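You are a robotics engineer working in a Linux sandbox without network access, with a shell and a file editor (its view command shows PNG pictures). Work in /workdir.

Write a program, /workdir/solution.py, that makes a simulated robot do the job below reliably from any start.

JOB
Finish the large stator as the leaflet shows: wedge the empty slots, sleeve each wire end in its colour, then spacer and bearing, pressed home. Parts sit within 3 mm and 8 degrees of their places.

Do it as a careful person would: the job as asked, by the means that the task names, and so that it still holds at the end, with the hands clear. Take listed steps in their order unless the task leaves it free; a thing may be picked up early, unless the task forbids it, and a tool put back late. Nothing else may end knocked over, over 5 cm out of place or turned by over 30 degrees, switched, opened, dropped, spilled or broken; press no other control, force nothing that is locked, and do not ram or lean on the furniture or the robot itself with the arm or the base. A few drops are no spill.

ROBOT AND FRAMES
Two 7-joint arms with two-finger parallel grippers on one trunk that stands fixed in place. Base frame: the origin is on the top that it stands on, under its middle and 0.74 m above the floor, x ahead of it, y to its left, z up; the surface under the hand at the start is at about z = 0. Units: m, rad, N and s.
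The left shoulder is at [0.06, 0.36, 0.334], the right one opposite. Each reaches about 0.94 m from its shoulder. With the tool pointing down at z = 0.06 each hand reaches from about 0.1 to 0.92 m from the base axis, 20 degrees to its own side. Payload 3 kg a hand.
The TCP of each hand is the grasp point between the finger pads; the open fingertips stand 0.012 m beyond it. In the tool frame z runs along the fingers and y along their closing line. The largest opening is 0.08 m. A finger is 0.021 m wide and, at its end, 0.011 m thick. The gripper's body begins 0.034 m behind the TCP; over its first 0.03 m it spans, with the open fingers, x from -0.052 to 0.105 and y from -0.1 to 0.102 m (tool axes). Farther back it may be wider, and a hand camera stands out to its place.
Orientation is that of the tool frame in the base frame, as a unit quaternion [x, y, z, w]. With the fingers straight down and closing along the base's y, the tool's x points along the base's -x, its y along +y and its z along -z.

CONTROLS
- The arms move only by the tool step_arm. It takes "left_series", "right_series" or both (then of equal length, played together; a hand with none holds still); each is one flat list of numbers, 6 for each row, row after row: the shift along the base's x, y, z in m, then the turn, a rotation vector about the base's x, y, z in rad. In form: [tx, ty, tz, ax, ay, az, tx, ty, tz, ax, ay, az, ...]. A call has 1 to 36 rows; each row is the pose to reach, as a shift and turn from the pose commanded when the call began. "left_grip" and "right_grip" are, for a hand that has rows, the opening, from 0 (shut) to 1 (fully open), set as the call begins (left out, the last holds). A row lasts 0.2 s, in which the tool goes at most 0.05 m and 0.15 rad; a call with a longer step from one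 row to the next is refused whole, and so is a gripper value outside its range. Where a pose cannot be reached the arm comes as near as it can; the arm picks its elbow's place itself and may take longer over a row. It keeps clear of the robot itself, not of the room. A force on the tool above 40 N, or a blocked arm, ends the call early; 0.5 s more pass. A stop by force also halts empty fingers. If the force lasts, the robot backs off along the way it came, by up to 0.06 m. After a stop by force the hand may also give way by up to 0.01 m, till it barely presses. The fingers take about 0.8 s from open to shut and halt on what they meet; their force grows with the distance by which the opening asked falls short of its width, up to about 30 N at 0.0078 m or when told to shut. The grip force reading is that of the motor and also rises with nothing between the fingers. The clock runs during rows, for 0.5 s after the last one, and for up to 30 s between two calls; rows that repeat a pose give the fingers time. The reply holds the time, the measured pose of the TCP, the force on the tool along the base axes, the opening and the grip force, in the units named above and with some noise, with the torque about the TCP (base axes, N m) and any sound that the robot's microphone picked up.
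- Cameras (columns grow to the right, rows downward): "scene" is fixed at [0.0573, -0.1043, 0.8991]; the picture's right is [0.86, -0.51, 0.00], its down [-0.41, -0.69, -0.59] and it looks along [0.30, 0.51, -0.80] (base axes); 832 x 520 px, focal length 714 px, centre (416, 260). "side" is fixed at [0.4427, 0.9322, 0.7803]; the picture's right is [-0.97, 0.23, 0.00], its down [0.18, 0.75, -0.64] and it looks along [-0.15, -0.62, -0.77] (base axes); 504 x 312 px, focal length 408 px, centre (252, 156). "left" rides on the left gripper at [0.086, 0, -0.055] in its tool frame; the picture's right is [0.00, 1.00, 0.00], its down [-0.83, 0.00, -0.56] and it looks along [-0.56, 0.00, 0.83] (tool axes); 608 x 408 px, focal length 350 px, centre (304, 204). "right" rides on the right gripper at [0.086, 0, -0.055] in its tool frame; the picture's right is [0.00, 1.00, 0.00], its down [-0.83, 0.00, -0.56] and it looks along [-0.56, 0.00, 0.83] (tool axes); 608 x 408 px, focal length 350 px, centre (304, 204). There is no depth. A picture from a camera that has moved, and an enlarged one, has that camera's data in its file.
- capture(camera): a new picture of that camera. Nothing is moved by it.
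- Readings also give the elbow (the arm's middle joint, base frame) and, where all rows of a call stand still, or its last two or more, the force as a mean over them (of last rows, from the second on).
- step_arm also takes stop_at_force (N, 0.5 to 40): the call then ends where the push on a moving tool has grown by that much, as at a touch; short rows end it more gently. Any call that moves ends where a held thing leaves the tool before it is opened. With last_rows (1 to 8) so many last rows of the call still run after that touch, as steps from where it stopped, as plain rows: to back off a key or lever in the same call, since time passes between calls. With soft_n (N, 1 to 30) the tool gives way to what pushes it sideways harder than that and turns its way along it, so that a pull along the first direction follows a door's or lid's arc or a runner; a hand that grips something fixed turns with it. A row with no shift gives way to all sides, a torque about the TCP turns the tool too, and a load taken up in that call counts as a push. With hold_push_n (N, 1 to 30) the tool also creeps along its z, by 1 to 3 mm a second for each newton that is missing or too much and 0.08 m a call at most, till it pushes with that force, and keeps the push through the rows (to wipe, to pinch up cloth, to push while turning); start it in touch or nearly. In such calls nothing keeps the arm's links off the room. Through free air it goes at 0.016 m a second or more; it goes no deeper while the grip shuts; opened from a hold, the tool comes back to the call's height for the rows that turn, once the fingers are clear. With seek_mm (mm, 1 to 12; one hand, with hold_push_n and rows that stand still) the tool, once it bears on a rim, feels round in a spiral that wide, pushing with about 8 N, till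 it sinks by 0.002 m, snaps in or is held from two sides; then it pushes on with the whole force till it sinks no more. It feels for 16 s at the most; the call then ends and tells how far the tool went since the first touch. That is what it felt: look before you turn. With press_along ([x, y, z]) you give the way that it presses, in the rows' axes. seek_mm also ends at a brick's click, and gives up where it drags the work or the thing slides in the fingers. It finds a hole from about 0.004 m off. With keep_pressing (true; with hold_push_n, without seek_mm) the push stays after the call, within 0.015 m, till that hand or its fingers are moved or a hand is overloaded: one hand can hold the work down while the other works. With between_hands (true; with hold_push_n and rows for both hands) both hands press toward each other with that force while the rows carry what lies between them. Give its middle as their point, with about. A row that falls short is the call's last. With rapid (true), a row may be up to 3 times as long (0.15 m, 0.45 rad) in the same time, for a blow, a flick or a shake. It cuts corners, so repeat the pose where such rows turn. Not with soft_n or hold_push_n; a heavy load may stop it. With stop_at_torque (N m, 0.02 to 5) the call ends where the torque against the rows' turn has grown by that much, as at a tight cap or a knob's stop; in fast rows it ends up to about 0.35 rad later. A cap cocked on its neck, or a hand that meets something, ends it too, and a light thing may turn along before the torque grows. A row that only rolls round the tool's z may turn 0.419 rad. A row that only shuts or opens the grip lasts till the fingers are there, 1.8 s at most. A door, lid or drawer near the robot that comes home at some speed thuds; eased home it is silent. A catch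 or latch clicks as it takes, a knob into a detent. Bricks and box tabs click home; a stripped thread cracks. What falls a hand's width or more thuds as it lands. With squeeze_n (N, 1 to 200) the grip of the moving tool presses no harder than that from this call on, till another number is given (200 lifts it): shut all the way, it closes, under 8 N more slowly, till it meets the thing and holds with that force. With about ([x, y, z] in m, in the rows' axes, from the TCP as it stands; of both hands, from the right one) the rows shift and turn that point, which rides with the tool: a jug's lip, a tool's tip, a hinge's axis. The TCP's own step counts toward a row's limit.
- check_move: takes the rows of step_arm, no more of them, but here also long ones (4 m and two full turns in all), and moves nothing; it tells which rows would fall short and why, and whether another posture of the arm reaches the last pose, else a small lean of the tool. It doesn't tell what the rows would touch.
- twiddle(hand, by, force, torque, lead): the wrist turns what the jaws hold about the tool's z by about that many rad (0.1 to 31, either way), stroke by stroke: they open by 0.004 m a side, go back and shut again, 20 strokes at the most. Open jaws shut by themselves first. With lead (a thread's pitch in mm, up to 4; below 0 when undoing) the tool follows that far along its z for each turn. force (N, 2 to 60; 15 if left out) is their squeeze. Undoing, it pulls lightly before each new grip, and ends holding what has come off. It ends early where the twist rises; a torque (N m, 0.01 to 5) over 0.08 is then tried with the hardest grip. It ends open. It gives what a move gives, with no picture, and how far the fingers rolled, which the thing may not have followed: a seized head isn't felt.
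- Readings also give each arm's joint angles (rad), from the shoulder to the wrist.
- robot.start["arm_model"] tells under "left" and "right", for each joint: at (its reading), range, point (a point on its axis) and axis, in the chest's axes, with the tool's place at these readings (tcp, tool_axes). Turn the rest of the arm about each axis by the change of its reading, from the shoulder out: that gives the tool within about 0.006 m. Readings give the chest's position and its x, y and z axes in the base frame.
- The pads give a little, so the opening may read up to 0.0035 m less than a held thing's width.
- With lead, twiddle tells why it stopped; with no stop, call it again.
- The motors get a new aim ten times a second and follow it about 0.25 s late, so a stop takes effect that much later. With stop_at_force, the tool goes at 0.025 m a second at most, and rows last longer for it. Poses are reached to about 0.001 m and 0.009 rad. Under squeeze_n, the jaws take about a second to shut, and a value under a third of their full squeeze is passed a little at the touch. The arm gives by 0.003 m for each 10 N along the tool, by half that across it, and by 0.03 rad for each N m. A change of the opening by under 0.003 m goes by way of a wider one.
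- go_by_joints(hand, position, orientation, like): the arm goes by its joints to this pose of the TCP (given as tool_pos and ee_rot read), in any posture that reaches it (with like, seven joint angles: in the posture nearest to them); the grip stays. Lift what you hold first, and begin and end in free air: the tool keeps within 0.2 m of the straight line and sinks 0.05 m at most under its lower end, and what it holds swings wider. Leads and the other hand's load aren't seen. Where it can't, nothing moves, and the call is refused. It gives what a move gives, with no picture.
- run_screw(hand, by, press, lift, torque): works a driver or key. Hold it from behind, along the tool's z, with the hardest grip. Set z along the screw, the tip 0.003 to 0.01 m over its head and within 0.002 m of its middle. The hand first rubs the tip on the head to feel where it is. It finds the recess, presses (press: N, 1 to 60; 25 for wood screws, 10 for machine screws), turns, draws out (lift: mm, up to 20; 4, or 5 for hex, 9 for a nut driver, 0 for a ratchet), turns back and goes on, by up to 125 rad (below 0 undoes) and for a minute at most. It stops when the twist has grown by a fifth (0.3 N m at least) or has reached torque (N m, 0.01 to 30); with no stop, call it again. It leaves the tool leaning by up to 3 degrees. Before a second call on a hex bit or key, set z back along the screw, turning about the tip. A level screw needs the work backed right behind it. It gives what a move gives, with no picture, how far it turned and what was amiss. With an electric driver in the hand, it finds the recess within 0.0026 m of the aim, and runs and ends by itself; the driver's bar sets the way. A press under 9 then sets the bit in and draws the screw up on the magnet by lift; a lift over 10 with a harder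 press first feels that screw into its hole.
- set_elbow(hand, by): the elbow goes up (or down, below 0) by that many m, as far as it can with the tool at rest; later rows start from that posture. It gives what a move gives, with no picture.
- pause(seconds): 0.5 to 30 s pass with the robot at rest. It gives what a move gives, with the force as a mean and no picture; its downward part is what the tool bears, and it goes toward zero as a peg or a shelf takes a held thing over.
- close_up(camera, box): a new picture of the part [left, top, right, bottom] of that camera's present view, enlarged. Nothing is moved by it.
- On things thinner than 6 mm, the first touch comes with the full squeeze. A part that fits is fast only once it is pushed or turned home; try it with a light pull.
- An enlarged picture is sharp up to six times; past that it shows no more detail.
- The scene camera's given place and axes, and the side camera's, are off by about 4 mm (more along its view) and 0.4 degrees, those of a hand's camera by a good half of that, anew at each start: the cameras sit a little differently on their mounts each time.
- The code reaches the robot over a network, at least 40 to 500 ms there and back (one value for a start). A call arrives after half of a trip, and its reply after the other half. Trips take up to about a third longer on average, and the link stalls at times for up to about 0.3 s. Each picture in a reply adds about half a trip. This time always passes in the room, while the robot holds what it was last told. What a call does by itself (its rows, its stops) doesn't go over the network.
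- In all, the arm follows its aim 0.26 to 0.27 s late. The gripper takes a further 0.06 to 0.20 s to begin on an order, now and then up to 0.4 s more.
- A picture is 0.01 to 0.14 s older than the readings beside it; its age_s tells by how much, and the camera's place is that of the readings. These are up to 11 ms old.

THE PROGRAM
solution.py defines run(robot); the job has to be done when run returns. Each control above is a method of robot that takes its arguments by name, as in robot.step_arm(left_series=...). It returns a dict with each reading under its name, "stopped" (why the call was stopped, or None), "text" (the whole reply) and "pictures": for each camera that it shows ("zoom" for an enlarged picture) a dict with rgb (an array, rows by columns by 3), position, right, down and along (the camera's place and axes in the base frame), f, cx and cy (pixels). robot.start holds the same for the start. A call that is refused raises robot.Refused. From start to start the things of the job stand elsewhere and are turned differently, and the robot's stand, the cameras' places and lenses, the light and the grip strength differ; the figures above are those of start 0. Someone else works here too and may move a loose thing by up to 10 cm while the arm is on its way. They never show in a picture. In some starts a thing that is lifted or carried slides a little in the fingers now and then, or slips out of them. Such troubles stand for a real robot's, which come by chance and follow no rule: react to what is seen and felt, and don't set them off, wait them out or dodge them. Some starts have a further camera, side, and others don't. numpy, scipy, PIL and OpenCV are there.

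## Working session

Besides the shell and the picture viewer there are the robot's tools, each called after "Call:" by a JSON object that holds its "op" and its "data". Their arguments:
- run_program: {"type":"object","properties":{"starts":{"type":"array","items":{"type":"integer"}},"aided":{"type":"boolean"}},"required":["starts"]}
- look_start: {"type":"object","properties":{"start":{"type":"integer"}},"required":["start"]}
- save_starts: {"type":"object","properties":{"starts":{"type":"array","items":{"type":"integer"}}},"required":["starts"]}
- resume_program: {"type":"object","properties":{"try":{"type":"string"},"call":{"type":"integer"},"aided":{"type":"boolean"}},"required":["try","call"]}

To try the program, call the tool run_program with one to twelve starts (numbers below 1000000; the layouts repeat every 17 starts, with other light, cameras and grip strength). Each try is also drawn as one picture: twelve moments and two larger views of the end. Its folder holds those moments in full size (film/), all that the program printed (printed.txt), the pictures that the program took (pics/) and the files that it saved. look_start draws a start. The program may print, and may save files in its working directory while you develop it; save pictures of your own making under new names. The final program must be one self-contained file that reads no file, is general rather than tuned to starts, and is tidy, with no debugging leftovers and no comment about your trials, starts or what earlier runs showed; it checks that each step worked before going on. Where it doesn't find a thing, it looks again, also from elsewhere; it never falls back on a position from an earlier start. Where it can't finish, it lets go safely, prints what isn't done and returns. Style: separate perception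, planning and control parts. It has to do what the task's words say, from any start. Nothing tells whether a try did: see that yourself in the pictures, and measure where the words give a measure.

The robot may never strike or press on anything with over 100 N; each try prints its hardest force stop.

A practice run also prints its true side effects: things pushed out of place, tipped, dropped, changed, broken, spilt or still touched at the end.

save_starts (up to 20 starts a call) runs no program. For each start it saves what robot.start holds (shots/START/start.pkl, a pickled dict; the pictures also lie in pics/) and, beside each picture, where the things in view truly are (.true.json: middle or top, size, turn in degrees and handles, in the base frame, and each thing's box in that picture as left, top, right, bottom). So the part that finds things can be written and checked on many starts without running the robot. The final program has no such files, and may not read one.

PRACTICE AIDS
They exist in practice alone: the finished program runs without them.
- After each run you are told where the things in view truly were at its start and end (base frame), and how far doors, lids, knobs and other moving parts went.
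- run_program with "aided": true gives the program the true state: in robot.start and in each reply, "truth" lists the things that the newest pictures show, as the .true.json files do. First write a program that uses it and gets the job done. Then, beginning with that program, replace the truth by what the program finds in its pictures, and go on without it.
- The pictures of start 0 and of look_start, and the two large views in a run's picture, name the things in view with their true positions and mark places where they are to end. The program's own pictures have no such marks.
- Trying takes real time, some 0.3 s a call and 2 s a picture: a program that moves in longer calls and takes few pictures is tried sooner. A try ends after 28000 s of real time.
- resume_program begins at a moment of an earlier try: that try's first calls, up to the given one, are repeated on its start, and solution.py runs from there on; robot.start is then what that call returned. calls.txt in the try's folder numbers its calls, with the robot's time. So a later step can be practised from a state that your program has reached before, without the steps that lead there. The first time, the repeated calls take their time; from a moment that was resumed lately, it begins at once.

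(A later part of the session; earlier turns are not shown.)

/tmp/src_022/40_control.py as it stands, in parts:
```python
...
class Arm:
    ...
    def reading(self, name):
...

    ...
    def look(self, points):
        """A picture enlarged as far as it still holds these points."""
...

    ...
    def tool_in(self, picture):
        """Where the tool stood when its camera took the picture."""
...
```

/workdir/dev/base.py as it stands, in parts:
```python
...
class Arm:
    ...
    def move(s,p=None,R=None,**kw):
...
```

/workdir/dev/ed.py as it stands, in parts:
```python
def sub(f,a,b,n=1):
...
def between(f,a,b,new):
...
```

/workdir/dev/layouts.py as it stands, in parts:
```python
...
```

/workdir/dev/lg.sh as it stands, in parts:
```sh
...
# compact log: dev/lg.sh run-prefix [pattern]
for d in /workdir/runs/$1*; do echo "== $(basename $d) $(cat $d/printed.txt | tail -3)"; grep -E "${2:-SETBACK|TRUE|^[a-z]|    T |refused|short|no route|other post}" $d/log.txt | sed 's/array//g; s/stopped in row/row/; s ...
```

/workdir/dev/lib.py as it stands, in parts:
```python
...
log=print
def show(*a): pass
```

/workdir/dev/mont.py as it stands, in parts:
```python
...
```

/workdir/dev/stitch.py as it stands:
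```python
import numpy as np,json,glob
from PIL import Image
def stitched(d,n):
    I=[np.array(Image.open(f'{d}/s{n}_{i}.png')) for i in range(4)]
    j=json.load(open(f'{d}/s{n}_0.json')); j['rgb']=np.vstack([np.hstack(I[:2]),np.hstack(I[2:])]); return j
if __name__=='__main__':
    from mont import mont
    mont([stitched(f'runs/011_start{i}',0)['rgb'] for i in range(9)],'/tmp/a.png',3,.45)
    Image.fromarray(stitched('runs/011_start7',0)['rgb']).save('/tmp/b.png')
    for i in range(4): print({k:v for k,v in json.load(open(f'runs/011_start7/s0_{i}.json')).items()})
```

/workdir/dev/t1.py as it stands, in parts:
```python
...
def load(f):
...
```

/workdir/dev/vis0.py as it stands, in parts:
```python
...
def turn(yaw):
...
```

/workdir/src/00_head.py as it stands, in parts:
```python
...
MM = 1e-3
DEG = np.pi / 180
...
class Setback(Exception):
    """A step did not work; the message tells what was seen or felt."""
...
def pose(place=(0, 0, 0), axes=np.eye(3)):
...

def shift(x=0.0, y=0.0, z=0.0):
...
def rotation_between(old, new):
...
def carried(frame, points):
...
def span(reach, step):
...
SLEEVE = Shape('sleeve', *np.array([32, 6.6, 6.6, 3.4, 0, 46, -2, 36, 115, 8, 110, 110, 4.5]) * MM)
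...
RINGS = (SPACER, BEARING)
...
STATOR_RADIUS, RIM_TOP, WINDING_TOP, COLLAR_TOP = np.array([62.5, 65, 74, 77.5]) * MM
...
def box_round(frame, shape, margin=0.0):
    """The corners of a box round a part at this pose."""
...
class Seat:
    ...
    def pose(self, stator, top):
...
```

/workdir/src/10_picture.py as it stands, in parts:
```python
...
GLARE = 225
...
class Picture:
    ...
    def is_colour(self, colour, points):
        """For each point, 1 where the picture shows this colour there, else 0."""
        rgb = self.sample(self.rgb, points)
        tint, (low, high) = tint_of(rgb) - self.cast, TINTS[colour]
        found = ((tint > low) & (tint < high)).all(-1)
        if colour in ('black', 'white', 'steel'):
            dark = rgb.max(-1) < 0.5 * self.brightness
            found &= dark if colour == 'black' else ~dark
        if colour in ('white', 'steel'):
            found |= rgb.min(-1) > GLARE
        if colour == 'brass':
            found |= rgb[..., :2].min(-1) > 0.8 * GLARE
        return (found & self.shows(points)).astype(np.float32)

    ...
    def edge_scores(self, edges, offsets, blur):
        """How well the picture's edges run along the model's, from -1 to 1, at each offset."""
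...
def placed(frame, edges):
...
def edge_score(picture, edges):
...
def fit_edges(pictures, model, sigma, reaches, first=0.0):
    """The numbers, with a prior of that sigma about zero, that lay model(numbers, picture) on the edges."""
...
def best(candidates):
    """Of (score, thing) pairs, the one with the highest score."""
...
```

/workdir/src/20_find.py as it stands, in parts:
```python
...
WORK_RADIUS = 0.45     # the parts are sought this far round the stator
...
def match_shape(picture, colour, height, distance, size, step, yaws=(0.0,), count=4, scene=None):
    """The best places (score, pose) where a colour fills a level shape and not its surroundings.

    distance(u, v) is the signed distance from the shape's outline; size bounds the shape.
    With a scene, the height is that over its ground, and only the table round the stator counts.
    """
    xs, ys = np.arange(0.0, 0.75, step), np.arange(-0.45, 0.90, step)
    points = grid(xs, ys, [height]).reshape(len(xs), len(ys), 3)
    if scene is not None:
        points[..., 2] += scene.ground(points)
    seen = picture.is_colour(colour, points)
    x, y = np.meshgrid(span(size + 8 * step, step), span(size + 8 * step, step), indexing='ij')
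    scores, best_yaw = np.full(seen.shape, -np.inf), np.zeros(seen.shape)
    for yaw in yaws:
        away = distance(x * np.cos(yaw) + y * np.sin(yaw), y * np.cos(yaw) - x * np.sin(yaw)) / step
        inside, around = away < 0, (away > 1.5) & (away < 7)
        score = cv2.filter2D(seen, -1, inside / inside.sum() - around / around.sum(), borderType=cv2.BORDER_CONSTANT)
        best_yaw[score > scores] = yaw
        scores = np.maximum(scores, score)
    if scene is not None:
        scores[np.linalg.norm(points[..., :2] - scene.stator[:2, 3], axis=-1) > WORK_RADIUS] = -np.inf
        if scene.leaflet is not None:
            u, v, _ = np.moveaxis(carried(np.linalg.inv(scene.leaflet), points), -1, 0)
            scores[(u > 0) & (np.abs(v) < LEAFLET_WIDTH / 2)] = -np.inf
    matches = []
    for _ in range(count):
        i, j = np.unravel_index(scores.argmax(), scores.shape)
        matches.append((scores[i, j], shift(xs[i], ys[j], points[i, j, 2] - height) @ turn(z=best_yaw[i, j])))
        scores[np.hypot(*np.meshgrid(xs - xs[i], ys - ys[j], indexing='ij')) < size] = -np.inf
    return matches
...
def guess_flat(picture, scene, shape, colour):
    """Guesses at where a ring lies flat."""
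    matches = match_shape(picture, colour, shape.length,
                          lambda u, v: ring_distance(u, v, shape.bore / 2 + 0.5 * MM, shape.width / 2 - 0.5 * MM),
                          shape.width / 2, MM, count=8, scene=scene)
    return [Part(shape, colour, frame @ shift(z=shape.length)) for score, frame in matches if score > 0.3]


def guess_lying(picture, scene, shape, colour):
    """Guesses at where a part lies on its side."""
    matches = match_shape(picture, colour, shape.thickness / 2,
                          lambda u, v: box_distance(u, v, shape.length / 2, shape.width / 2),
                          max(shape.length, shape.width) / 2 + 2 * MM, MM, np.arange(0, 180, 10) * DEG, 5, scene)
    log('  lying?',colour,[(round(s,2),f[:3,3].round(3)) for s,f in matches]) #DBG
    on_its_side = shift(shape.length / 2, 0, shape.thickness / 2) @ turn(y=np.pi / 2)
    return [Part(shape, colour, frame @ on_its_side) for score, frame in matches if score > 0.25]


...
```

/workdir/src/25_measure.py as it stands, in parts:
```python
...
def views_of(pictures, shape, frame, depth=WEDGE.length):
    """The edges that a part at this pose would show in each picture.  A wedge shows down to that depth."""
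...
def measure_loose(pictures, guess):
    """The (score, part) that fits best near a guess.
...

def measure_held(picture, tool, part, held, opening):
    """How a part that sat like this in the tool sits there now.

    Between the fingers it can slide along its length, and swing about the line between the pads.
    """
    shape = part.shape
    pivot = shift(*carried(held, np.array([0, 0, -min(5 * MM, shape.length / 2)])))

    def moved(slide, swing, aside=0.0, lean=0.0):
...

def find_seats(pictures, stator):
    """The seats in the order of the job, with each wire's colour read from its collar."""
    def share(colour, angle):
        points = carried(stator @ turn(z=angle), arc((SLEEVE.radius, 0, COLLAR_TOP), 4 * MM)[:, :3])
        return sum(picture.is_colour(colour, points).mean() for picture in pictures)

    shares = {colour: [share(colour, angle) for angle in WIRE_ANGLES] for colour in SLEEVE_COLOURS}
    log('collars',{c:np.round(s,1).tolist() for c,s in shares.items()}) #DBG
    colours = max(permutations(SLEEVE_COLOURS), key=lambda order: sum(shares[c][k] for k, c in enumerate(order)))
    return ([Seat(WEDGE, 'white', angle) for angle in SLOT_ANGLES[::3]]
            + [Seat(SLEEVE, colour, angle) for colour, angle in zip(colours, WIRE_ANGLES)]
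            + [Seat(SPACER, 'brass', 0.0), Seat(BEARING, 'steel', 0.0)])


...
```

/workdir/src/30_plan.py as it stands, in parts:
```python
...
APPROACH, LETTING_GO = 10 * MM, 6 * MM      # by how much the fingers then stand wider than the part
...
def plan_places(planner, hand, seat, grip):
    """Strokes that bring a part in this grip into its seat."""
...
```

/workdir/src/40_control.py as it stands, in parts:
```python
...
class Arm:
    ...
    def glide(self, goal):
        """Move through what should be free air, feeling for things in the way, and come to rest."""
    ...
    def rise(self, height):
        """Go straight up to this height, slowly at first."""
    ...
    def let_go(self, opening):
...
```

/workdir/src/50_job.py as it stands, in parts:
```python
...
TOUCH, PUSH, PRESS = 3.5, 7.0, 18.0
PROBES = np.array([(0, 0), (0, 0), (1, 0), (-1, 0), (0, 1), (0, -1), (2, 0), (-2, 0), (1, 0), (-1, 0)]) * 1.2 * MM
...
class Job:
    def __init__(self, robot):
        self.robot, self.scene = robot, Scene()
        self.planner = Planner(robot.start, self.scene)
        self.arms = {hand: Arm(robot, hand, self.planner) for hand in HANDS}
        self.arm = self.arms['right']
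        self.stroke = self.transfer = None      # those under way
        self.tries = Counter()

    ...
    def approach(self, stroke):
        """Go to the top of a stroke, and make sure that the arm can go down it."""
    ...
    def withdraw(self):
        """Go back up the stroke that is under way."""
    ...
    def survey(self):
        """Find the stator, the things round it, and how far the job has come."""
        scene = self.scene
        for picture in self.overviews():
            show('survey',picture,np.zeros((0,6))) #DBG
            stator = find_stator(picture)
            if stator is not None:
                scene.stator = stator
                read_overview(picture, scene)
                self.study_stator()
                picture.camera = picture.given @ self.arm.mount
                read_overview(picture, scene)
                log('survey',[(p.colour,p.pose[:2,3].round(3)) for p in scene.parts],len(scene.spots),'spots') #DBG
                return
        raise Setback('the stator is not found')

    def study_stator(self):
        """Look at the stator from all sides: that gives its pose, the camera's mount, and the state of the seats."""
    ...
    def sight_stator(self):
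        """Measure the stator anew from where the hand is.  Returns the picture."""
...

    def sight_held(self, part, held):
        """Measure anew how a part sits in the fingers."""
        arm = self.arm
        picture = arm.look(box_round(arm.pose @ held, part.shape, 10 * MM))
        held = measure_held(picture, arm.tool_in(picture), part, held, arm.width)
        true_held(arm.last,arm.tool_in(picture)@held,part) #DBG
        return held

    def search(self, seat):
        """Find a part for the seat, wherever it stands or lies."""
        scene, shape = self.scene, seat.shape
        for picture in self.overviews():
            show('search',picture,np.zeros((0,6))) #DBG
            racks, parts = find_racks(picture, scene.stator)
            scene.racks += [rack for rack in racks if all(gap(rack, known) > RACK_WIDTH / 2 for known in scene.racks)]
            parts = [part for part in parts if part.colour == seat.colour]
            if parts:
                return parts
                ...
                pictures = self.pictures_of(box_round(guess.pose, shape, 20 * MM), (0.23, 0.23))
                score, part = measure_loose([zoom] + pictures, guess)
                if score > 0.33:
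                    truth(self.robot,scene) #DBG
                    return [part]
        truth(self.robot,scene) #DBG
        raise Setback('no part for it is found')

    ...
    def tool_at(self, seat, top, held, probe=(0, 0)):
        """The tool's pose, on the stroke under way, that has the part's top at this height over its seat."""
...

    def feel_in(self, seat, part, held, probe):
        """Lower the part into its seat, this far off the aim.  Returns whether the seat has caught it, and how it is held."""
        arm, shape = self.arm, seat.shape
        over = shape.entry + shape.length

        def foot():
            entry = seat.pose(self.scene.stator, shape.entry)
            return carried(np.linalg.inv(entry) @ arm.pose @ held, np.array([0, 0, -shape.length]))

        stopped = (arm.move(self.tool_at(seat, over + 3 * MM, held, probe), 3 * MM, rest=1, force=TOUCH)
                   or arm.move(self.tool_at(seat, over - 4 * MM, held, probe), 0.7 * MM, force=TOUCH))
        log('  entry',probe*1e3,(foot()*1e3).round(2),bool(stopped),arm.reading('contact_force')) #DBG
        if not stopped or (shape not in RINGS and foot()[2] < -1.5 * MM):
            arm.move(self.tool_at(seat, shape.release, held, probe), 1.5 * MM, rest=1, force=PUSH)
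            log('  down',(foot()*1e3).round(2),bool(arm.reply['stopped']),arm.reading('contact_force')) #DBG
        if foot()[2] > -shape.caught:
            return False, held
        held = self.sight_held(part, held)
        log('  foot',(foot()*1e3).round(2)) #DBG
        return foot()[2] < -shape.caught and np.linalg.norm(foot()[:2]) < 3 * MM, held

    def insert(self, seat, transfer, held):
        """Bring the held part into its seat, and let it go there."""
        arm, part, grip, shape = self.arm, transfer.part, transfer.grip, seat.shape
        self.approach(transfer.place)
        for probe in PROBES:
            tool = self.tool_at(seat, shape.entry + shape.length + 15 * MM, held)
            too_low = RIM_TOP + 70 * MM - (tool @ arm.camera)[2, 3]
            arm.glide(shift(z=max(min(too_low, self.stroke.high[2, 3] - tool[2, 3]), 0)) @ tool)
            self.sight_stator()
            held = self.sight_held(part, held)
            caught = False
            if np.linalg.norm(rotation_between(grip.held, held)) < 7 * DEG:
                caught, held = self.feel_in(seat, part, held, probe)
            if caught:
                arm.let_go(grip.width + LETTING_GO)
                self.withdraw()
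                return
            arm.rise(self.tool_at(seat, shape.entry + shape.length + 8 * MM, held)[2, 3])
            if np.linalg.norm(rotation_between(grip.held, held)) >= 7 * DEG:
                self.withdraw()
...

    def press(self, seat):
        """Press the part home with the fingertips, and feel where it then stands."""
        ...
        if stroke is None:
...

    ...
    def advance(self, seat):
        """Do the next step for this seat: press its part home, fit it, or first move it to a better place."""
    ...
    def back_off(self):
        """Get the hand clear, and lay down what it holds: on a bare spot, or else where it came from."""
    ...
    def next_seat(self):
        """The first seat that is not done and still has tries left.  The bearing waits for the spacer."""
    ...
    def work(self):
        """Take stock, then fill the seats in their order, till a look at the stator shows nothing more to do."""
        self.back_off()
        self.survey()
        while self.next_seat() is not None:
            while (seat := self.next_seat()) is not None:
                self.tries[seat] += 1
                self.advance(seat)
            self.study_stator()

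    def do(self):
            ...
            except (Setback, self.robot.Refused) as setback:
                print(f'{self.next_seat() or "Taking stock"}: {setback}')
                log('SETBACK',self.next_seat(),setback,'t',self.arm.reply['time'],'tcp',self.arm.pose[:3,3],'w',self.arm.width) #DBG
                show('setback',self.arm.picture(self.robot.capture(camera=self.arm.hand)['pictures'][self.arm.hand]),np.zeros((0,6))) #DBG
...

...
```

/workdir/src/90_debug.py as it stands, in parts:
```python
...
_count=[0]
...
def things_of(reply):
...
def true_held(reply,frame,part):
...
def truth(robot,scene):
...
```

```bash
cd /workdir/runs/027_start23; python3 ../../dev/mont.py /tmp/m.png 3 0.8 d071_loose.jpg d072_loose.jpg d048_calib.jpg d049_calib.jpg d050_calib.jpg d051_calib.jpg; python3 -c "
from PIL import Image; print(Image.open('d070_search.jpg').size)"
```

```text
(1216, 816)
```

View /tmp/m.png

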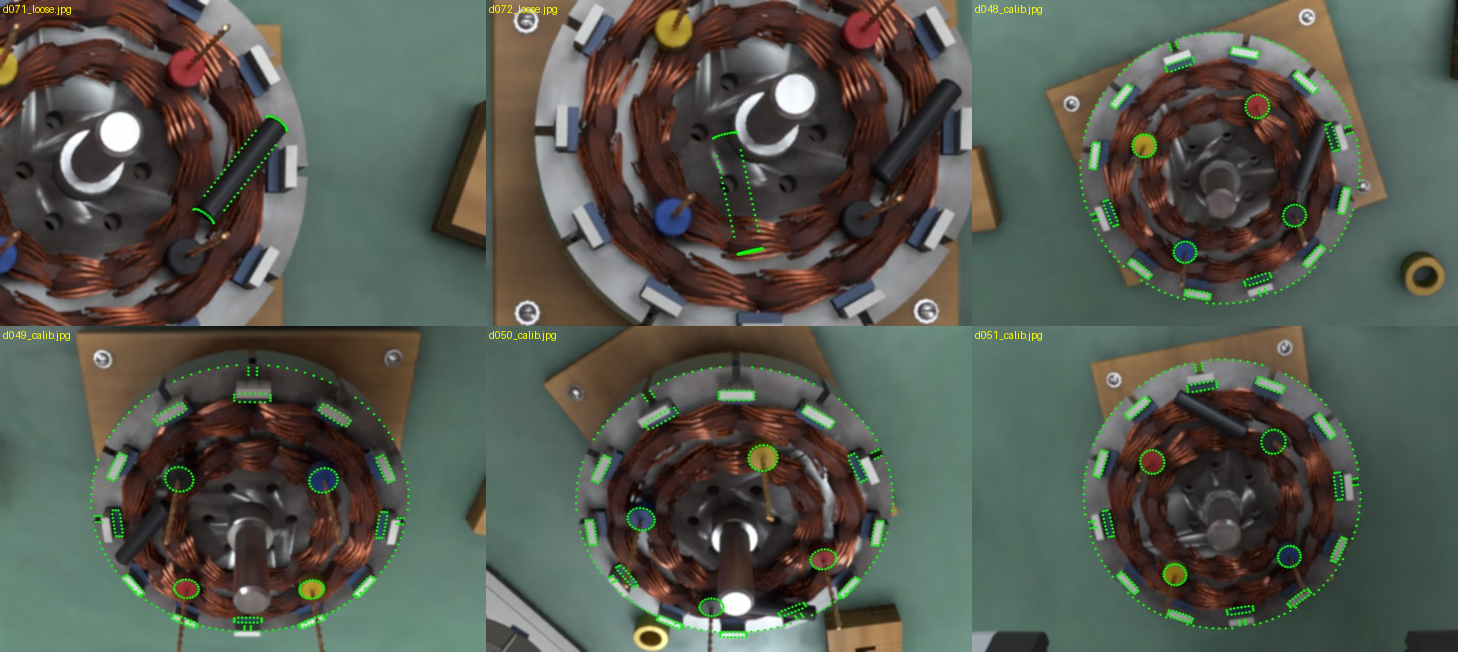

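View /workdir/runs/027_start23/d052_search.jpg

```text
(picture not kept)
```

```bash
cd /workdir; cat > /tmp/e1.py <<'EOF'
exec(open('/workdir/dev/ed.py').read())
sub('10_picture.py', """        if colour in ('black', 'white', 'steel'):
            dark = rgb.max(-1) < 0.5 * self.brightness
            found &= dark if colour == 'black' else ~dark
        if colour in ('white', 'steel'):
            found |= rgb.min(-1) > GLARE
""", """        if colour == 'black':
            found &= rgb.max(-1) < 0.72 * self.brightness
        if colour in ('white', 'steel'):
            found = (found & (rgb.max(-1) > 0.5 * self.brightness)) | (rgb.min(-1) > GLARE)
""")
sub('20_find.py', """    With a scene, the height is that over its ground, and only the table round the stator counts.
""", """    With a scene, the height is that over its ground, and only the green table round the stator counts.
""")
sub('20_find.py', """        scores[np.linalg.norm(points[..., :2] - scene.stator[:2, 3], axis=-1) > WORK_RADIUS] = -np.inf
""", """        away = np.linalg.norm(points[..., :2] - scene.stator[:2, 3], axis=-1)
        table = np.maximum(picture.is_colour('table', points), points[..., 2] > height)
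        scores -= 0.5 * away
        scores[(away > WORK_RADIUS) | (cv2.blur(table, x.shape) < 0.25)] = -np.inf
""")
sub('20_find.py', "np.arange(0, 180, 10) * DEG, 5, scene)", "np.arange(0, 180, 10) * DEG, 6, scene)")
sub('20_find.py', "for score, frame in matches if score > 0.3]", "for score, frame in matches if score > 0.2]")
sub('20_find.py', "for score, frame in matches if score > 0.25]", "for score, frame in matches if score > 0.2]")
between('25_measure.py', "def measure_held(", "def find_seats(", '''def measure_held(picture, tool, part, held, opening, touched):
    """How a part that sat like this in the tool sits there now.

    Between the fingers it can slide along its length and, at a touch, swing about the line between the pads.
    """
    shape = part.shape
    pivot = shift(*carried(held, np.array([0, 0, -min(5 * MM, shape.length / 2)])))

    def moved(slide, swing, aside=0.0, lean=0.0):
        return pivot @ shift(y=aside) @ turn(lean, swing) @ np.linalg.inv(pivot) @ held @ shift(z=slide)

    def edges_at(trial):
        edges = views_of([picture], shape, tool @ trial)[picture]
        _, y, z = carried(trial, edges[:, :3]).T
        return edges[(z > 18 * MM) | (np.abs(y) < opening / 2 - 0.4 * MM)]      # the pads hide the rest

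    def fitted(slide, swing):
        edges = edges_at(moved(slide, swing))
        step = fit_edges([picture], lambda numbers, _: placed(tool @ moved(*numbers + [slide, swing, 0, 0]), edges),
                         [0.3 * MM, 2 * DEG, 0.4 * MM, 0.5 * DEG], np.array([1.0, 0.8, 0.6, 0.4]) * MM)
        found = moved(*step + [slide, swing, 0, 0])
        return edge_score(picture, placed(tool @ found, edges)), found

    slides, trials = np.arange(-6, 3 if touched else 1, 0.4) * MM, []
    for swing in span((30 if touched else 2) * DEG, DEG):
        frame = tool @ moved(0, swing)
        scores = picture.edge_scores(placed(frame, edges_at(moved(0, swing))), slides[:, None] * frame[:3, 2], 0.2 * MM)
        trials.append((scores.max(), (slides[scores.argmax()], swing)))
    unchanged, changed = fitted(0.0, 0.0), fitted(*best(trials)[1])
    score, found = best([unchanged, (changed[0] - 0.12, changed[1])])
    log('  held',part.colour,touched,*[(round(s,2),((f-held)[:3,3]*1e3).round(2),(rotation_between(held,f)/DEG).round(1)) for s,f in(unchanged,changed)]) #DBG
    show('held',picture,placed(tool@found,edges_at(found))) #DBG
    if score < 0.2:
        raise Setback('the part is not seen in the fingers')
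    return found


''')
between('50_job.py', "    def sight_held(", "    def search(", '''    def sight_held(self, part, held, touched):
        """Measure anew how a part sits in the fingers."""
        arm = self.arm
        picture = arm.look(box_round(arm.pose @ held, part.shape, 10 * MM))
        record('held',arm.last,picture=picture,tool=arm.tool_in(picture),part=part,held=held,opening=arm.width,touched=touched) #DBG
        held = measure_held(picture, arm.tool_in(picture), part, held, arm.width, touched)
        true_held(arm.last,arm.tool_in(picture)@held,part) #DBG
        return held

''')
between('50_job.py', "    def feel_in(", "    def press(", '''    def feel_in(self, seat, part, held, probe):
        """Lower the part into its seat, this far off the aim.  Returns whether the seat has caught it."""
        arm, shape = self.arm, seat.shape
        over = shape.entry + shape.length

        def lower(top, step, force):
            return arm.move(self.tool_at(seat, top, held, probe), step, rest=1, force=force)

        def foot(held=held):
            entry = seat.pose(self.scene.stator, shape.entry)
            return carried(np.linalg.inv(entry) @ arm.pose @ held, np.array([0, 0, -shape.length]))

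        stopped = lower(over + 3 * MM, 3 * MM, TOUCH) or lower(over - 4 * MM, 0.7 * MM, TOUCH)
        log('  entry',probe*1e3,(foot()*1e3).round(2),bool(stopped),arm.reading('contact_force')) #DBG
        if stopped and (shape in RINGS or foot()[2] > -1.5 * MM):
            return foot()[2] < -shape.caught
        if shape is SLEEVE:      # it might swing aside and pass the wire
            lower(over - 10 * MM, 1.5 * MM, PUSH)
            aside = np.linalg.norm(foot(self.sight_held(part, held, True))[:2])
            log('  aside',round(aside*1e3,1),(foot()*1e3).round(2)) #DBG
            if aside > 3 * MM or foot()[2] > -shape.caught:
                return False
        lower(shape.release, 1.5 * MM, PUSH)
        log('  down',(foot()*1e3).round(2),bool(arm.reply['stopped']),arm.reading('contact_force')) #DBG
        return foot()[2] < -shape.caught

    def insert(self, seat, transfer, held):
        """Bring the held part into its seat, and let it go there."""
        arm, part, grip, shape = self.arm, transfer.part, transfer.grip, seat.shape
        self.approach(transfer.place)
        touched = False
        for probe in PROBES:
            tool = self.tool_at(seat, shape.entry + shape.length + 15 * MM, held)
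            too_low = RIM_TOP + 70 * MM - (tool @ arm.camera)[2, 3]
            arm.glide(shift(z=max(min(too_low, self.stroke.high[2, 3] - tool[2, 3]), 0)) @ tool)
            self.sight_stator()
            held = self.sight_held(part, held, touched)
            touched = np.linalg.norm(rotation_between(grip.held, held)) < 7 * DEG
            if not touched:      # it has swung so far that the hand must come another way
                self.withdraw()
                grip = replace(grip, held=held)
                places = plan_places(self.planner, arm.hand, seat, grip)
                if not places:
                    raise Setback('the part has swung too far in the fingers')
                self.approach(places[0])
            elif self.feel_in(seat, part, held, probe):
                arm.let_go(grip.width + LETTING_GO)
                return self.withdraw()
            else:
                arm.rise(self.tool_at(seat, shape.entry + shape.length + 8 * MM, held)[2, 3])
        raise Setback('the part does not go in')

''')
sub('50_job.py', "            show('search',picture,np.zeros((0,6))) #DBG\n", "            show('search',picture,np.zeros((0,6))); record('search',self.arm.last,picture=picture,scene=scene,seat=seat) #DBG\n")
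sub('50_job.py', "                picture.camera = picture.given @ self.arm.mount\n", "                picture.camera = picture.given @ self.arm.mount\n                record('survey',self.arm.last,picture=picture,scene=scene) #DBG\n")
sub('50_job.py', "                score, part = measure_loose([zoom] + pictures, guess)\n", "                record('loose',self.arm.last,pictures=[zoom]+pictures,guess=guess,scene=scene) #DBG\n                score, part = measure_loose([zoom] + pictures, guess)\n")
sub('50_job.py', "        self.stroke = self.transfer = None      # those under way\n", "        self.seat = self.transfer = self.stroke = None      # those under way\n")
sub('50_job.py', """        self.back_off()
        self.survey()
        while self.next_seat() is not None:
            while (seat := self.next_seat()) is not None:
                self.tries[seat] += 1
                self.advance(seat)
            self.study_stator()
""", """        self.seat = None
        self.back_off()
        self.survey()
        while (seat := self.next_seat()) is not None:
            self.seat = seat
            self.tries[seat] += 1
            self.advance(seat)
            if self.next_seat() is None:
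                self.seat = None
                self.study_stator()
""")
sub('50_job.py', """print(f'{self.next_seat() or "Taking stock"}: {setback}')""", """print(f'{self.seat or "Taking stock"}: {setback}')""")
sub('50_job.py', "log('SETBACK',self.next_seat(),", "log('SETBACK',self.seat,")
sub('50_job.py', """        truth(self.robot,scene) #DBG
        raise Setback('no part for it is found')""", """        truth(self.robot,scene) #DBG
        self.tries[seat] += 2
        raise Setback('no part for it is found')""")
EOF
cat dev/ed.py; python3 /tmp/e1.py
cat >> src/90_debug.py <<'EOF'
import pickle as _pickle, copy as _copy
def _plain(o):
    if isinstance(o,Picture): return dict(_kind='Picture',**dict(o.__dict__,rgb=np.round(o.rgb).clip(0,255).astype(np.uint8),tensors={}))
    if isinstance(o,Shape): return dict(_kind='Shape',name=o.name)
    if isinstance(o,(Part,Seat,Scene)): return dict(_kind=type(o).__name__,**{k:_plain(v) for k,v in o.__dict__.items()})
    if isinstance(o,list): return [_plain(v) for v in o]
    return o
def record(tag,reply,**kw):
    with open('r%03d_%s.pkl'%(_count[0]+1,tag),'wb') as f: _pickle.dump(dict({k:_plain(v) for k,v in kw.items()},truth=things_of(reply)),f)
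EOF
cat dev/lib.py; dev/b.sh
```

```text
def sub(f,a,b,n=1):
    f='/workdir/src/'+f if not f.startswith('/') else f
    s=open(f).read(); assert s.count(a)==n,(f,a,s.count(a)); open(f,'w').write(s.replace(a,b))
def between(f,a,b,new):
    f='/workdir/src/'+f if not f.startswith('/') else f
    s=open(f).read(); assert s.count(a)==1,(f,a,s.count(a)); i=s.index(a); j=s.index(b,i+len(a)) if b else len(s); open(f,'w').write(s[:i]+new+s[j:])
import sys,glob,json,time,pickle; sys.path.insert(0,'/workdir/dev')
for _f in sorted(glob.glob('/workdir/src/[0-8]*.py')): exec(compile(open(_f).read(),_f,'exec'))
from PIL import Image
from layouts import layout,start
from stitch import stitched
from mont import mont
np.set_printoptions(suppress=True,precision=3,linewidth=200,legacy='1.25')
def raw(f):
    d=json.load(open(f+'.json')); d['rgb']=np.array(Image.open(f+'.png').convert('RGB')); return d
def draw(pic,X,im=None,col=(0,255,0),r=1):
    if im is None: im=np.clip(pic.rgb,0,255).astype(np.uint8)
    for u in pic.project(X[:,:3]): cv2.circle(im,tuple(int(v) for v in np.round(np.clip(u,-1e4,1e4)*8)),int(8*r),col,-1,cv2.LINE_AA,3)
    return im
def zooms(run): return sorted(f[:-4] for f in glob.glob(f'/workdir/runs/{run}/pics/*_zoom.png'))
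def over(run,k=0):
    Z=[raw(f) for f in zooms(run)[k:k+4]]; p=Picture(dict(Z[0],rgb=np.vstack([np.hstack([z['rgb'] for z in Z[:2]]),np.hstack([z['rgb'] for z in Z[2:]])]))); p.balance(); return p

log=print
def show(*a): pass
built
```

```bash
cd /workdir; cat >> dev/lib.py <<'EOF'
def record(*a,**k): pass
def _unplain(o):
    if isinstance(o,list): return [_unplain(v) for v in o]
    if isinstance(o,dict) and '_kind' in o:
        k=o['_kind']
        if k=='Shape': return globals()[o['name'].upper()]
        r=object.__new__(globals()[k]); r.__dict__.update({a:_unplain(b) for a,b in o.items() if a!='_kind'})
        if k=='Picture': r.rgb=r.rgb.astype(np.float32)
        return r
    return o
def recs(pattern):
    for f in sorted(glob.glob('/workdir/runs/'+pattern+'.pkl')):
        yield f[14:-4],{k:_unplain(v) for k,v in pickle.load(open(f,'rb')).items()}
EOF
```

```text
(no output)
```

Call:
{"op": "run_program", "data": {"starts": [3], "aided": true}}

```text
start 3: the program ran to its end; ended at 1727 s after 661 calls; force stops 1, the hardest at 40 N; side effects: none; picture: runs/028_start3/film.png
truly, at the start (base frame, m): red sleeve middle [0.155, 0.009, 0.03], turned -55.0 degrees; yellow sleeve middle [0.2, -0.056, 0.03], turned -55.0 degrees; blue sleeve middle [0.132, 0.042, 0.03], turned -55.0 degrees; black sleeve middle [0.178, -0.024, 0.03], turned -55.0 degrees; slot wedge middle [0.187, 0.283, 0.02], turned -86.0 degrees; slot wedge middle [0.19, 0.243, 0.02], turned -86.0 degrees; slot wedge middle [0.193, 0.203, 0.02], turned -86.0 degrees; slot wedge middle [0.196, 0.163, 0.02], turned -86.0 degrees; brass spacer middle [0.396, 0.227, 0.006], turned -20.0 degrees; shielded bearing middle [0.344, -0.072, 0.005], turned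 -5.0 degrees; stator leaflet middle [0.579, 0.084, 0.133], turned -88.0 degrees; large stator middle [0.31, 0.12, 0.061], turned -90.0 degrees; folded blue shorts middle [0.28, 0.633, 0.024], turned -89.0 degrees; folded grey shorts middle [0.274, 0.624, 0.008], turned -91.0 degrees
truly, at the end (base frame, m): red sleeve middle [0.284, 0.146, 0.094], turned -47.0 degrees; yellow sleeve middle [0.284, 0.094, 0.094], turned 4.0 degrees; blue sleeve middle [0.335, 0.095, 0.094], turned -15.0 degrees; black sleeve middle [0.335, 0.145, 0.094], turned -37.0 degrees; slot wedge middle [0.311, 0.369, 0.014], turned 175.0 degrees; slot wedge middle [0.31, 0.175, 0.059], turned 90.0 degrees; slot wedge middle [0.254, 0.12, 0.059], turned 0.0 degrees; slot wedge middle [0.366, 0.12, 0.059], turned 0.0 degrees; brass spacer middle [0.31, 0.119, 0.083], turned -31.0 degrees; shielded bearing middle [0.31, 0.12, 0.094], turned 6.0 degrees
wedge at 270 degrees: the grip missed
wedge at 270 degrees: the part is not where it was seen
wedge at 270 degrees: the part is not where it was seen
wedge at 270 degrees: the part is not where it was seen
wedge at 270 degrees: the part is not where it was seen
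wedge at 270 degrees: the grip missed
wedge at 270 degrees: the part is not where it was seen
Not done: wedge at 270 degrees
```

```bash
cd /workdir; grep -v -E "^  seat |^  stator |^collars|^stator score" runs/028_start3/log.txt | sed 's/array//g; s/stopped in row/row/; s/the commanded pose.*one//; s/  */ /g' | cut -c1-200 | sed -n '/wedge at 270/,/black sleeve /p' | head -120
```

```text
RELOCATE wedge at 270 degrees right 3.25 tilt -33 -33 w 3 side t 308.0
 part white 0.85 1.0 [ 1.71 -1.28 0. ] [-0.02 0.51 -0.96]
 pick err [-0.36 0.25 -1.98] False [0. 0.6 0.7]
 part white 0.89 1.0 [ 0.3 -0.08 0.18] [ 0.11 0.35 -0.17]
 width 0.0023 [0. 0.3 0.3]
 held0 [ 0.13 0.03 -2.52] [ 0. -1. 0.]
 put err [ 0.74 -0.04 -4.48]
 lying? white [(0.77, ([0.348, 0.209, 0. ])), (0.71, ([0.237, 0.084, 0. ])), (0.71, ([0.365, 0.115, 0.074])), (0.71, ([0.358, 0.149, 0.074])), (0.7, ([0.346, 0.163, 0.074])), (0.7, ([0.28 , 0.042, 0. 
 loose 1 white [0.11, 0.19] 0.81 [0.35 0.208 0.002] axis [ 0.01 -1. -0. ] y [-1. -0.01 -0. ]
 loose 1 white [0.32, 0.38] 0.95 [0.235 0.091 0.002] axis [ 0.22 -0.97 0. ] y [-0.97 -0.22 0. ]
 loose 1 white [0.51, 0.59] 1.0 [0.365 0.115 0.076] axis [-0.14 -0.99 -0. ] y [-0.99 0.14 -0. ]
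 loose 1 white [0.55, 0.57] 1.0 [0.362 0.142 0.076] axis [ 0.36 -0.93 -0. ] y [-0.93 -0.36 -0. ]
 loose 1 white [0.52, 0.56] 0.95 [0.345 0.165 0.076] axis [ 0.77 -0.64 -0. ] y [-0.64 -0.77 -0. ]
 loose 1 white [0.48, 0.51] 0.95 [0.285 0.04 0.002] axis [ 0.98 -0.2 -0. ] y [-0.2 -0.98 -0. ]
 loose 3 white [0.48, 0.44] 0.95 [0.365 0.111 0.065] axis [-0.17 -0.98 0.02] y [-0.98 0.17 -0.03]
 T wedge rack [0.185, 0.225, 0.008] -93.0 0
 T sleeve rack [0.166, -0.007, 0.014] -55.0 0
RELOCATE wedge at 270 degrees left 9.11 tilt 23 23 w 28 side t 420.1
 other posture [0.48 0.002 0.131 2.461 0.192 1.049 0.311] [ 0.657 0.001 -0.044 2.461 0.19 1.05 0.312]
 part white 0.41 0.95 [0.52 0.27 0. ] [ 0. -0. -0.15]
 pick err [ 0.58 0.13 -1.58] False [ 1.2 -0.2 1. ]
 part white 0.41 0.95 [ 0.03 0.05 -0.11] [-0. 0. 0.05]
 width 0.0001 [1.4 0.3 3.8]
SETBACK wedge at 270 degrees the grip missed t 471.6 tcp [0.372 0.111 0.083] w 0.0381
calibrate [ 0.64 0.35 -0. 0. -0. -18.07 -1.04 -0.21 2.96 1.6 3.11 -2.64] [0.76, 0.69, 0.75, 0.75]
survey [('yellow', ([ 0.201, -0.056])), ('black', ([ 0.178, -0.023])), ('red', ([0.155, 0.01 ])), ('blue', ([0.132, 0.043])), ('brass', ([0.396, 0.228])), ('steel', ([ 0.343, -0.07 ]))] 31 spots
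 lying? white [(0.77, ([0.347, 0.211, 0. ])), (0.72, ([0.237, 0.086, 0. ])), (0.72, ([0.366, 0.12 , 0.074])), (0.71, ([0.31 , 0.176, 0.074])), (0.71, ([0.289, 0.172, 0.074])), (0.71, ([0.346, 0.163, 0
 loose 1 white [0.11, 0.17] 0.86 [0.352 0.209 0.002] axis [ 0.01 -1. 0. ] y [-1. -0.01 -0. ]
 loose 1 white [0.33, 0.36] 0.9 [0.236 0.092 0.002] axis [ 0.19 -0.98 0. ] y [-0.98 -0.19 0. ]
 loose 1 white [0.49, 0.5] 1.0 [0.365 0.113 0.076] axis [-0.18 -0.98 -0. ] y [-0.98 0.18 0. ]
 loose 1 white [0.52, 0.53] 1.0 [0.304 0.177 0.076] axis [-0.99 -0.15 -0. ] y [-0.15 0.99 0. ]
 loose 1 white [0.5, 0.44] 0.9 [0.29 0.173 0.076] axis [ 0.94 0.35 -0. ] y [-0.35 0.94 0. ]
 loose 1 white [0.43, 0.63] 1.0 [0.346 0.165 0.076] axis [ 0.76 -0.65 0. ] y [-0.65 -0.76 -0. ]
 loose 3 white [0.5, 0.41] 0.98 [0.345 0.163 0.066] axis [ 0.75 -0.66 -0.03] y [-0.66 -0.75 0.01]
 T wedge rack [0.185, 0.225, 0.008] -93.0 0
 T sleeve rack [0.166, -0.007, 0.014] -55.0 0
RELOCATE wedge at 270 degrees left 7.83 tilt -21 -21 w 28 side t 562.0
 part white 0.34 0.76 [-4.52 -4.38 0. ] [-0. 0. -3.34]
SETBACK wedge at 270 degrees the part is not where it was seen t 597.8 tcp [0.347 0.165 0.137] w 0.0383
calibrate [ 0.69 -0.7 -0. -0. 0. -18.65 -0.6 -0.1 2.79 1.87 1.52 -2.42] [0.77, 0.68, 0.74, 0.74]
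survey [('yellow', ([ 0.2 , -0.056])), ('black', ([ 0.177, -0.023])), ('red', ([0.155, 0.01 ])), ('blue', ([0.132, 0.043])), ('brass', ([0.396, 0.227])), ('steel', ([ 0.343, -0.071]))] 33 spots
 lying? white [(0.73, ([0.31 , 0.176, 0.074])), (0.72, ([0.316, 0.04 , 0. ])), (0.72, ([0.366, 0.12 , 0.074])), (0.72, ([0.236, 0.088, 0. ])), (0.72, ([0.292, 0.173, 0.074])), (0.71, ([0.346, 0.163, 0
 loose 1 white [0.48, 0.49] 1.0 [0.304 0.176 0.076] axis [-0.99 -0.15 -0. ] y [-0.15 0.99 0. ]
 loose 1 white [0.44, 0.42] 1.0 [0.321 0.042 0.002] axis [ 0.94 0.35 -0. ] y [-0.35 0.94 0. ]
 loose 1 white [0.51, 0.59] 0.95 [0.365 0.114 0.076] axis [-0.15 -0.99 -0. ] y [-0.99 0.15 0. ]
 loose 1 white [0.42, 0.43] 0.95 [0.236 0.093 0.002] axis [ 0.17 -0.99 -0. ] y [-0.99 -0.17 0. ]
 loose 1 white [0.45, 0.45] 1.0 [0.3 0.176 0.076] axis [0.98 0.21 0. ] y [-0.21 0.98 0. ]
 loose 1 white [0.53, 0.59] 0.95 [0.346 0.164 0.076] axis [ 0.76 -0.65 0. ] y [-0.65 -0.76 -0. ]
 loose 3 white [0.46, 0.42] 0.95 [0.346 0.162 0.065] axis [ 0.75 -0.67 -0.01] y [-0.67 -0.75 0.02]
 T wedge rack [0.185, 0.225, 0.008] -93.0 0
 T sleeve rack [0.166, -0.007, 0.014] -55.0 0
RELOCATE wedge at 270 degrees left 8.01 tilt 14 14 w 28 side t 688.8
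 part white 0.34 0.81 [-5.7 4.67 -0. ] [-0. -0. -3.89]
SETBACK wedge at 270 degrees the part is not where it was seen t 732.2 tcp [0.346 0.164 0.137] w 0.0373
calibrate [ 0.6 0.15 -0. -0. -0. -18.26 -0.83 -0.21 2.77 1.39 2.26 -2.42] [0.77, 0.7, 0.75, 0.75]
survey [('yellow', ([ 0.2 , -0.056])), ('black', ([ 0.178, -0.023])), ('red', ([0.155, 0.01 ])), ('blue', ([0.132, 0.043])), ('brass', ([0.396, 0.227])), ('steel', ([ 0.342, -0.071]))] 32 spots
 lying? white [(0.73, ([0.348, 0.21 , 0. ])), (0.72, ([0.237, 0.086, 0. ])), (0.71, ([0.366, 0.117, 0.074])), (0.71, ([0.31 , 0.176, 0.074])), (0.71, ([0.316, 0.04 , 0. ])), (0.7, ([0.287, 0.171, 0.07
 loose 1 white [0.12, 0.16] 0.62 [0.353 0.208 0.002] axis [-0. -1. 0.] y [-1. 0. 0.]
 loose 1 white [0.43, 0.44] 0.9 [0.236 0.093 0.002] axis [ 0.16 -0.99 -0. ] y [-0.99 -0.16 0. ]
 loose 1 white [0.5, 0.54] 1.0 [0.365 0.113 0.076] axis [-0.14 -0.99 -0. ] y [-0.99 0.14 -0. ]
 loose 1 white [0.5, 0.5] 1.0 [0.304 0.177 0.076] axis [-0.99 -0.14 -0. ] y [-0.14 0.99 0. ]
 loose 1 white [0.45, 0.43] 1.0 [0.322 0.042 0.002] axis [ 0.94 0.35 -0. ] y [-0.35 0.94 -0. ]
 loose 1 white [0.54, 0.5] 0.9 [0.29 0.173 0.076] axis [ 0.94 0.35 -0. ] y [-0.35 0.94 0. ]
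 loose 3 white [0.5, 0.52] 0.95 [0.365 0.11 0.065] axis [0.16 0.98 0.15] y [-0.99 0.16 0. ]
 T wedge rack [0.185, 0.225, 0.008] -93.0 0
 T sleeve rack [0.166, -0.007, 0.014] -55.0 0
RELOCATE wedge at 270 degrees left 7.76 tilt -15 -15 w 28 side t 821.9
 part white 0.45 0.9 [ 0.93 -0.11 -0. ] [ 0.05 0.23 -7.59]
 pick err [ 0.25 -0.25 0.16] True [-0.2 0.3 2.2]
 part white 0.29 0.9 [ 1.11 -0.48 1.29] [ 0.03 0.12 -0.81]
SETBACK wedge at 270 degrees the part is not where it was seen t 870.1 tcp [0.369 0.108 0.085] w 0.0377
calibrate [ 0.74 0.18 -0. -0. -0. -17.48 -0.76 -0.1 2.9 1.87 2.09 -3.13] [0.76, 0.69, 0.75, 0.74]
survey [('yellow', ([ 0.201, -0.056])), ('black', ([ 0.178, -0.023])), ('red', ([0.155, 0.01 ])), ('blue', ([0.132, 0.042])), ('brass', ([0.396, 0.227])), ('steel', ([ 0.342, -0.071]))] 33 spots
 lying? white [(0.74, ([0.348, 0.21 , 0. ])), (0.73, ([0.237, 0.085, 0. ])), (0.73, ([0.366, 0.12 , 0.074])), (0.72, ([0.358, 0.148, 0.074])), (0.72, ([0.311, 0.176, 0.074])), (0.72, ([0.316, 0.04 , 0
 loose 1 white [0.18, 0.2] 1.0 [0.35 0.208 0.002] axis [ 0.01 -1. -0. ] y [-1. -0.01 0. ]
 loose 1 white [0.3, 0.35] 0.95 [0.236 0.091 0.002] axis [ 0.19 -0.98 0. ] y [-0.98 -0.19 0. ]
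 loose 1 white [0.5, 0.58] 1.0 [0.365 0.113 0.076] axis [-0.15 -0.99 -0. ] y [-0.99 0.15 -0. ]
 loose 1 white [0.57, 0.56] 0.95 [0.363 0.141 0.076] axis [-0.37 0.93 0. ] y [-0.93 -0.37 -0. ]
 loose 1 white [0.5, 0.52] 1.0 [0.304 0.176 0.076] axis [-0.99 -0.16 -0. ] y [-0.16 0.99 0. ]
 loose 1 white [0.46, 0.43] 1.0 [0.321 0.042 0.002] axis [ 0.94 0.35 -0. ] y [-0.35 0.94 0. ]
 loose 3 white [0.44, 0.49] 0.97 [0.365 0.11 0.065] axis [0.16 0.98 0.06] y [-0.99 0.16 0.02]
 T wedge rack [0.185, 0.225, 0.008] -93.0 0
 T sleeve rack [0.166, -0.007, 0.014] -55.0 0
RELOCATE wedge at 270 degrees left 8.48 tilt -1 -1 w 11 side t 962.1
 part white 0.34 0.43 [-6.45 -0.03 0. ] [-0. 0. 5.54]
SETBACK wedge at 270 degrees the part is not where it was seen t 998.9 tcp [0.364 0.108 0.137] w 0.0215
calibrate [ 0.86 0.35 -0. -0. -0. -15.1 -1.18 -0.69 3.07 -0.52 3.78 -5.11] [0.78, 0.69, 0.74, 0.72]
survey [('yellow', ([ 0.203, -0.056])), ('black', ([ 0.18 , -0.023])), ('red', ([0.157, 0.01 ])), ('blue', ([0.134, 0.043])), ('brass', ([0.396, 0.228])), ('steel', ([ 0.345, -0.07 ]))] 25 spots
 lying? white [(0.76, ([0.348, 0.211, 0. ])), (0.72, ([0.318, 0.041, 0. ])), (0.72, ([0.289, 0.172, 0.074])), (0.71, ([0.238, 0.087, 0. ])), (0.71, ([0.367, 0.117, 0.074])), (0.7, ([0.31 , 0.176, 0.07
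 loose 1 white [0.11, 0.19] 1.0 [0.351 0.209 0.002] axis [ 0.02 -1. -0. ] y [-1. -0.02 -0. ]
 loose 1 white [0.44, 0.41] 1.0 [0.323 0.043 0.002] axis [ 0.94 0.35 -0. ] y [-0.35 0.94 -0. ]
 loose 1 white [0.54, 0.48] 0.95 [0.291 0.173 0.076] axis [0.93 0.36 0. ] y [-0.36 0.93 0. ]
 loose 1 white [0.4, 0.43] 0.95 [0.237 0.094 0.002] axis [ 0.17 -0.99 -0. ] y [-0.99 -0.17 0. ]
 loose 1 white [0.49, 0.55] 0.95 [0.366 0.116 0.076] axis [-0.13 -0.99 0. ] y [-0.99 0.13 0. ]
 loose 1 white [0.49, 0.45] 0.95 [0.304 0.177 0.076] axis [ 0.99 0.13 -0. ] y [-0.13 0.99 0. ]
 loose 3 white [0.45, 0.48] 0.97 [0.365 0.11 0.065] axis [0.16 0.98 0.09] y [-0.99 0.15 0.05]
 T wedge rack [0.185, 0.225, 0.008] -93.0 0
 T sleeve rack [0.166, -0.007, 0.014] -55.0 0
RELOCATE wedge at 270 degrees left 8.33 tilt -23 -23 w 28 side t 1089.6
 other posture [ 1.346 0.007 -0.723 2.454 0.178 1.063 -2.868] [ 1.644 0.012 -1.022 2.453 0.183 1.063 -2.87 ]
 part white 0.48 0.95 [-0.83 -0.19 0. ] [-0. 0. -0.18]
 pick err [-0.45 -0.74 -0.28] True [-0.6 -0.4 1.2]
 part white 0.45 0.95 [ 0.76 -0.16 0.8 ] [ 0. -0. 0.27]
 width 0.0001 [0.4 1.1 1.2]
SETBACK wedge at 270 degrees the grip missed t 1139.9 tcp [0.368 0.108 0.084] w 0.0379
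calibrate [ -0.34 -0.51 -0. -0. -0. -12.12 -0.16 -0.37 2.83 1.35 -0.38 1.24] [0.77, 0.69, 0.74, 0.74]
survey [('yellow', ([ 0.199, -0.056])), ('black', ([ 0.176, -0.023])), ('red', ([0.154, 0.01 ])), ('blue', ([0.131, 0.043])), ('brass', ([0.396, 0.227])), ('steel', ([ 0.342, -0.072]))] 33 spots
 lying? white [(0.75, ([0.348, 0.21 , 0. ])), (0.73, ([0.237, 0.085, 0. ])), (0.73, ([0.31 , 0.176, 0.074])), (0.72, ([0.358, 0.148, 0.074])), (0.72, ([0.346, 0.163, 0.074])), (0.7, ([0.283, 0.169, 0.
 loose 1 white [0.11, 0.18] 0.9 [0.351 0.208 0.002] axis [ 0.02 -1. -0. ] y [-1. -0.02 -0. ]
 loose 1 white [0.33, 0.34] 0.95 [0.236 0.091 0.002] axis [ 0.18 -0.98 0. ] y [-0.98 -0.18 0. ]
 loose 1 white [0.53, 0.52] 0.95 [0.303 0.177 0.076] axis [ 0.99 0.12 -0. ] y [-0.12 0.99 0. ]
 loose 1 white [0.53, 0.54] 1.0 [0.362 0.141 0.076] axis [ 0.36 -0.93 -0. ] y [-0.93 -0.36 -0. ]
 loose 1 white [0.49, 0.61] 0.95 [0.346 0.165 0.076] axis [ 0.76 -0.65 0. ] y [-0.65 -0.76 -0. ]
 loose 1 white [0.54, 0.4] 0.9 [0.289 0.173 0.076] axis [0.93 0.36 0. ] y [-0.36 0.93 0. ]
 loose 3 white [0.47, 0.44] 0.97 [0.345 0.163 0.066] axis [ 0.75 -0.67 -0.03] y [-0.66 -0.75 0.04]
 T wedge rack [0.185, 0.225, 0.008] -93.0 0
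 T sleeve rack [0.166, -0.007, 0.014] -55.0 0
RELOCATE wedge at 270 degrees left 8.46 tilt 22 22 w 28 side t 1230.8
 part white 0.36 0.86 [-0.33 0.08 0. ] [0. 0. 1.41]
 pick err [-0.43 0.69 0.41] True [-0.3 0.4 1.5]
```

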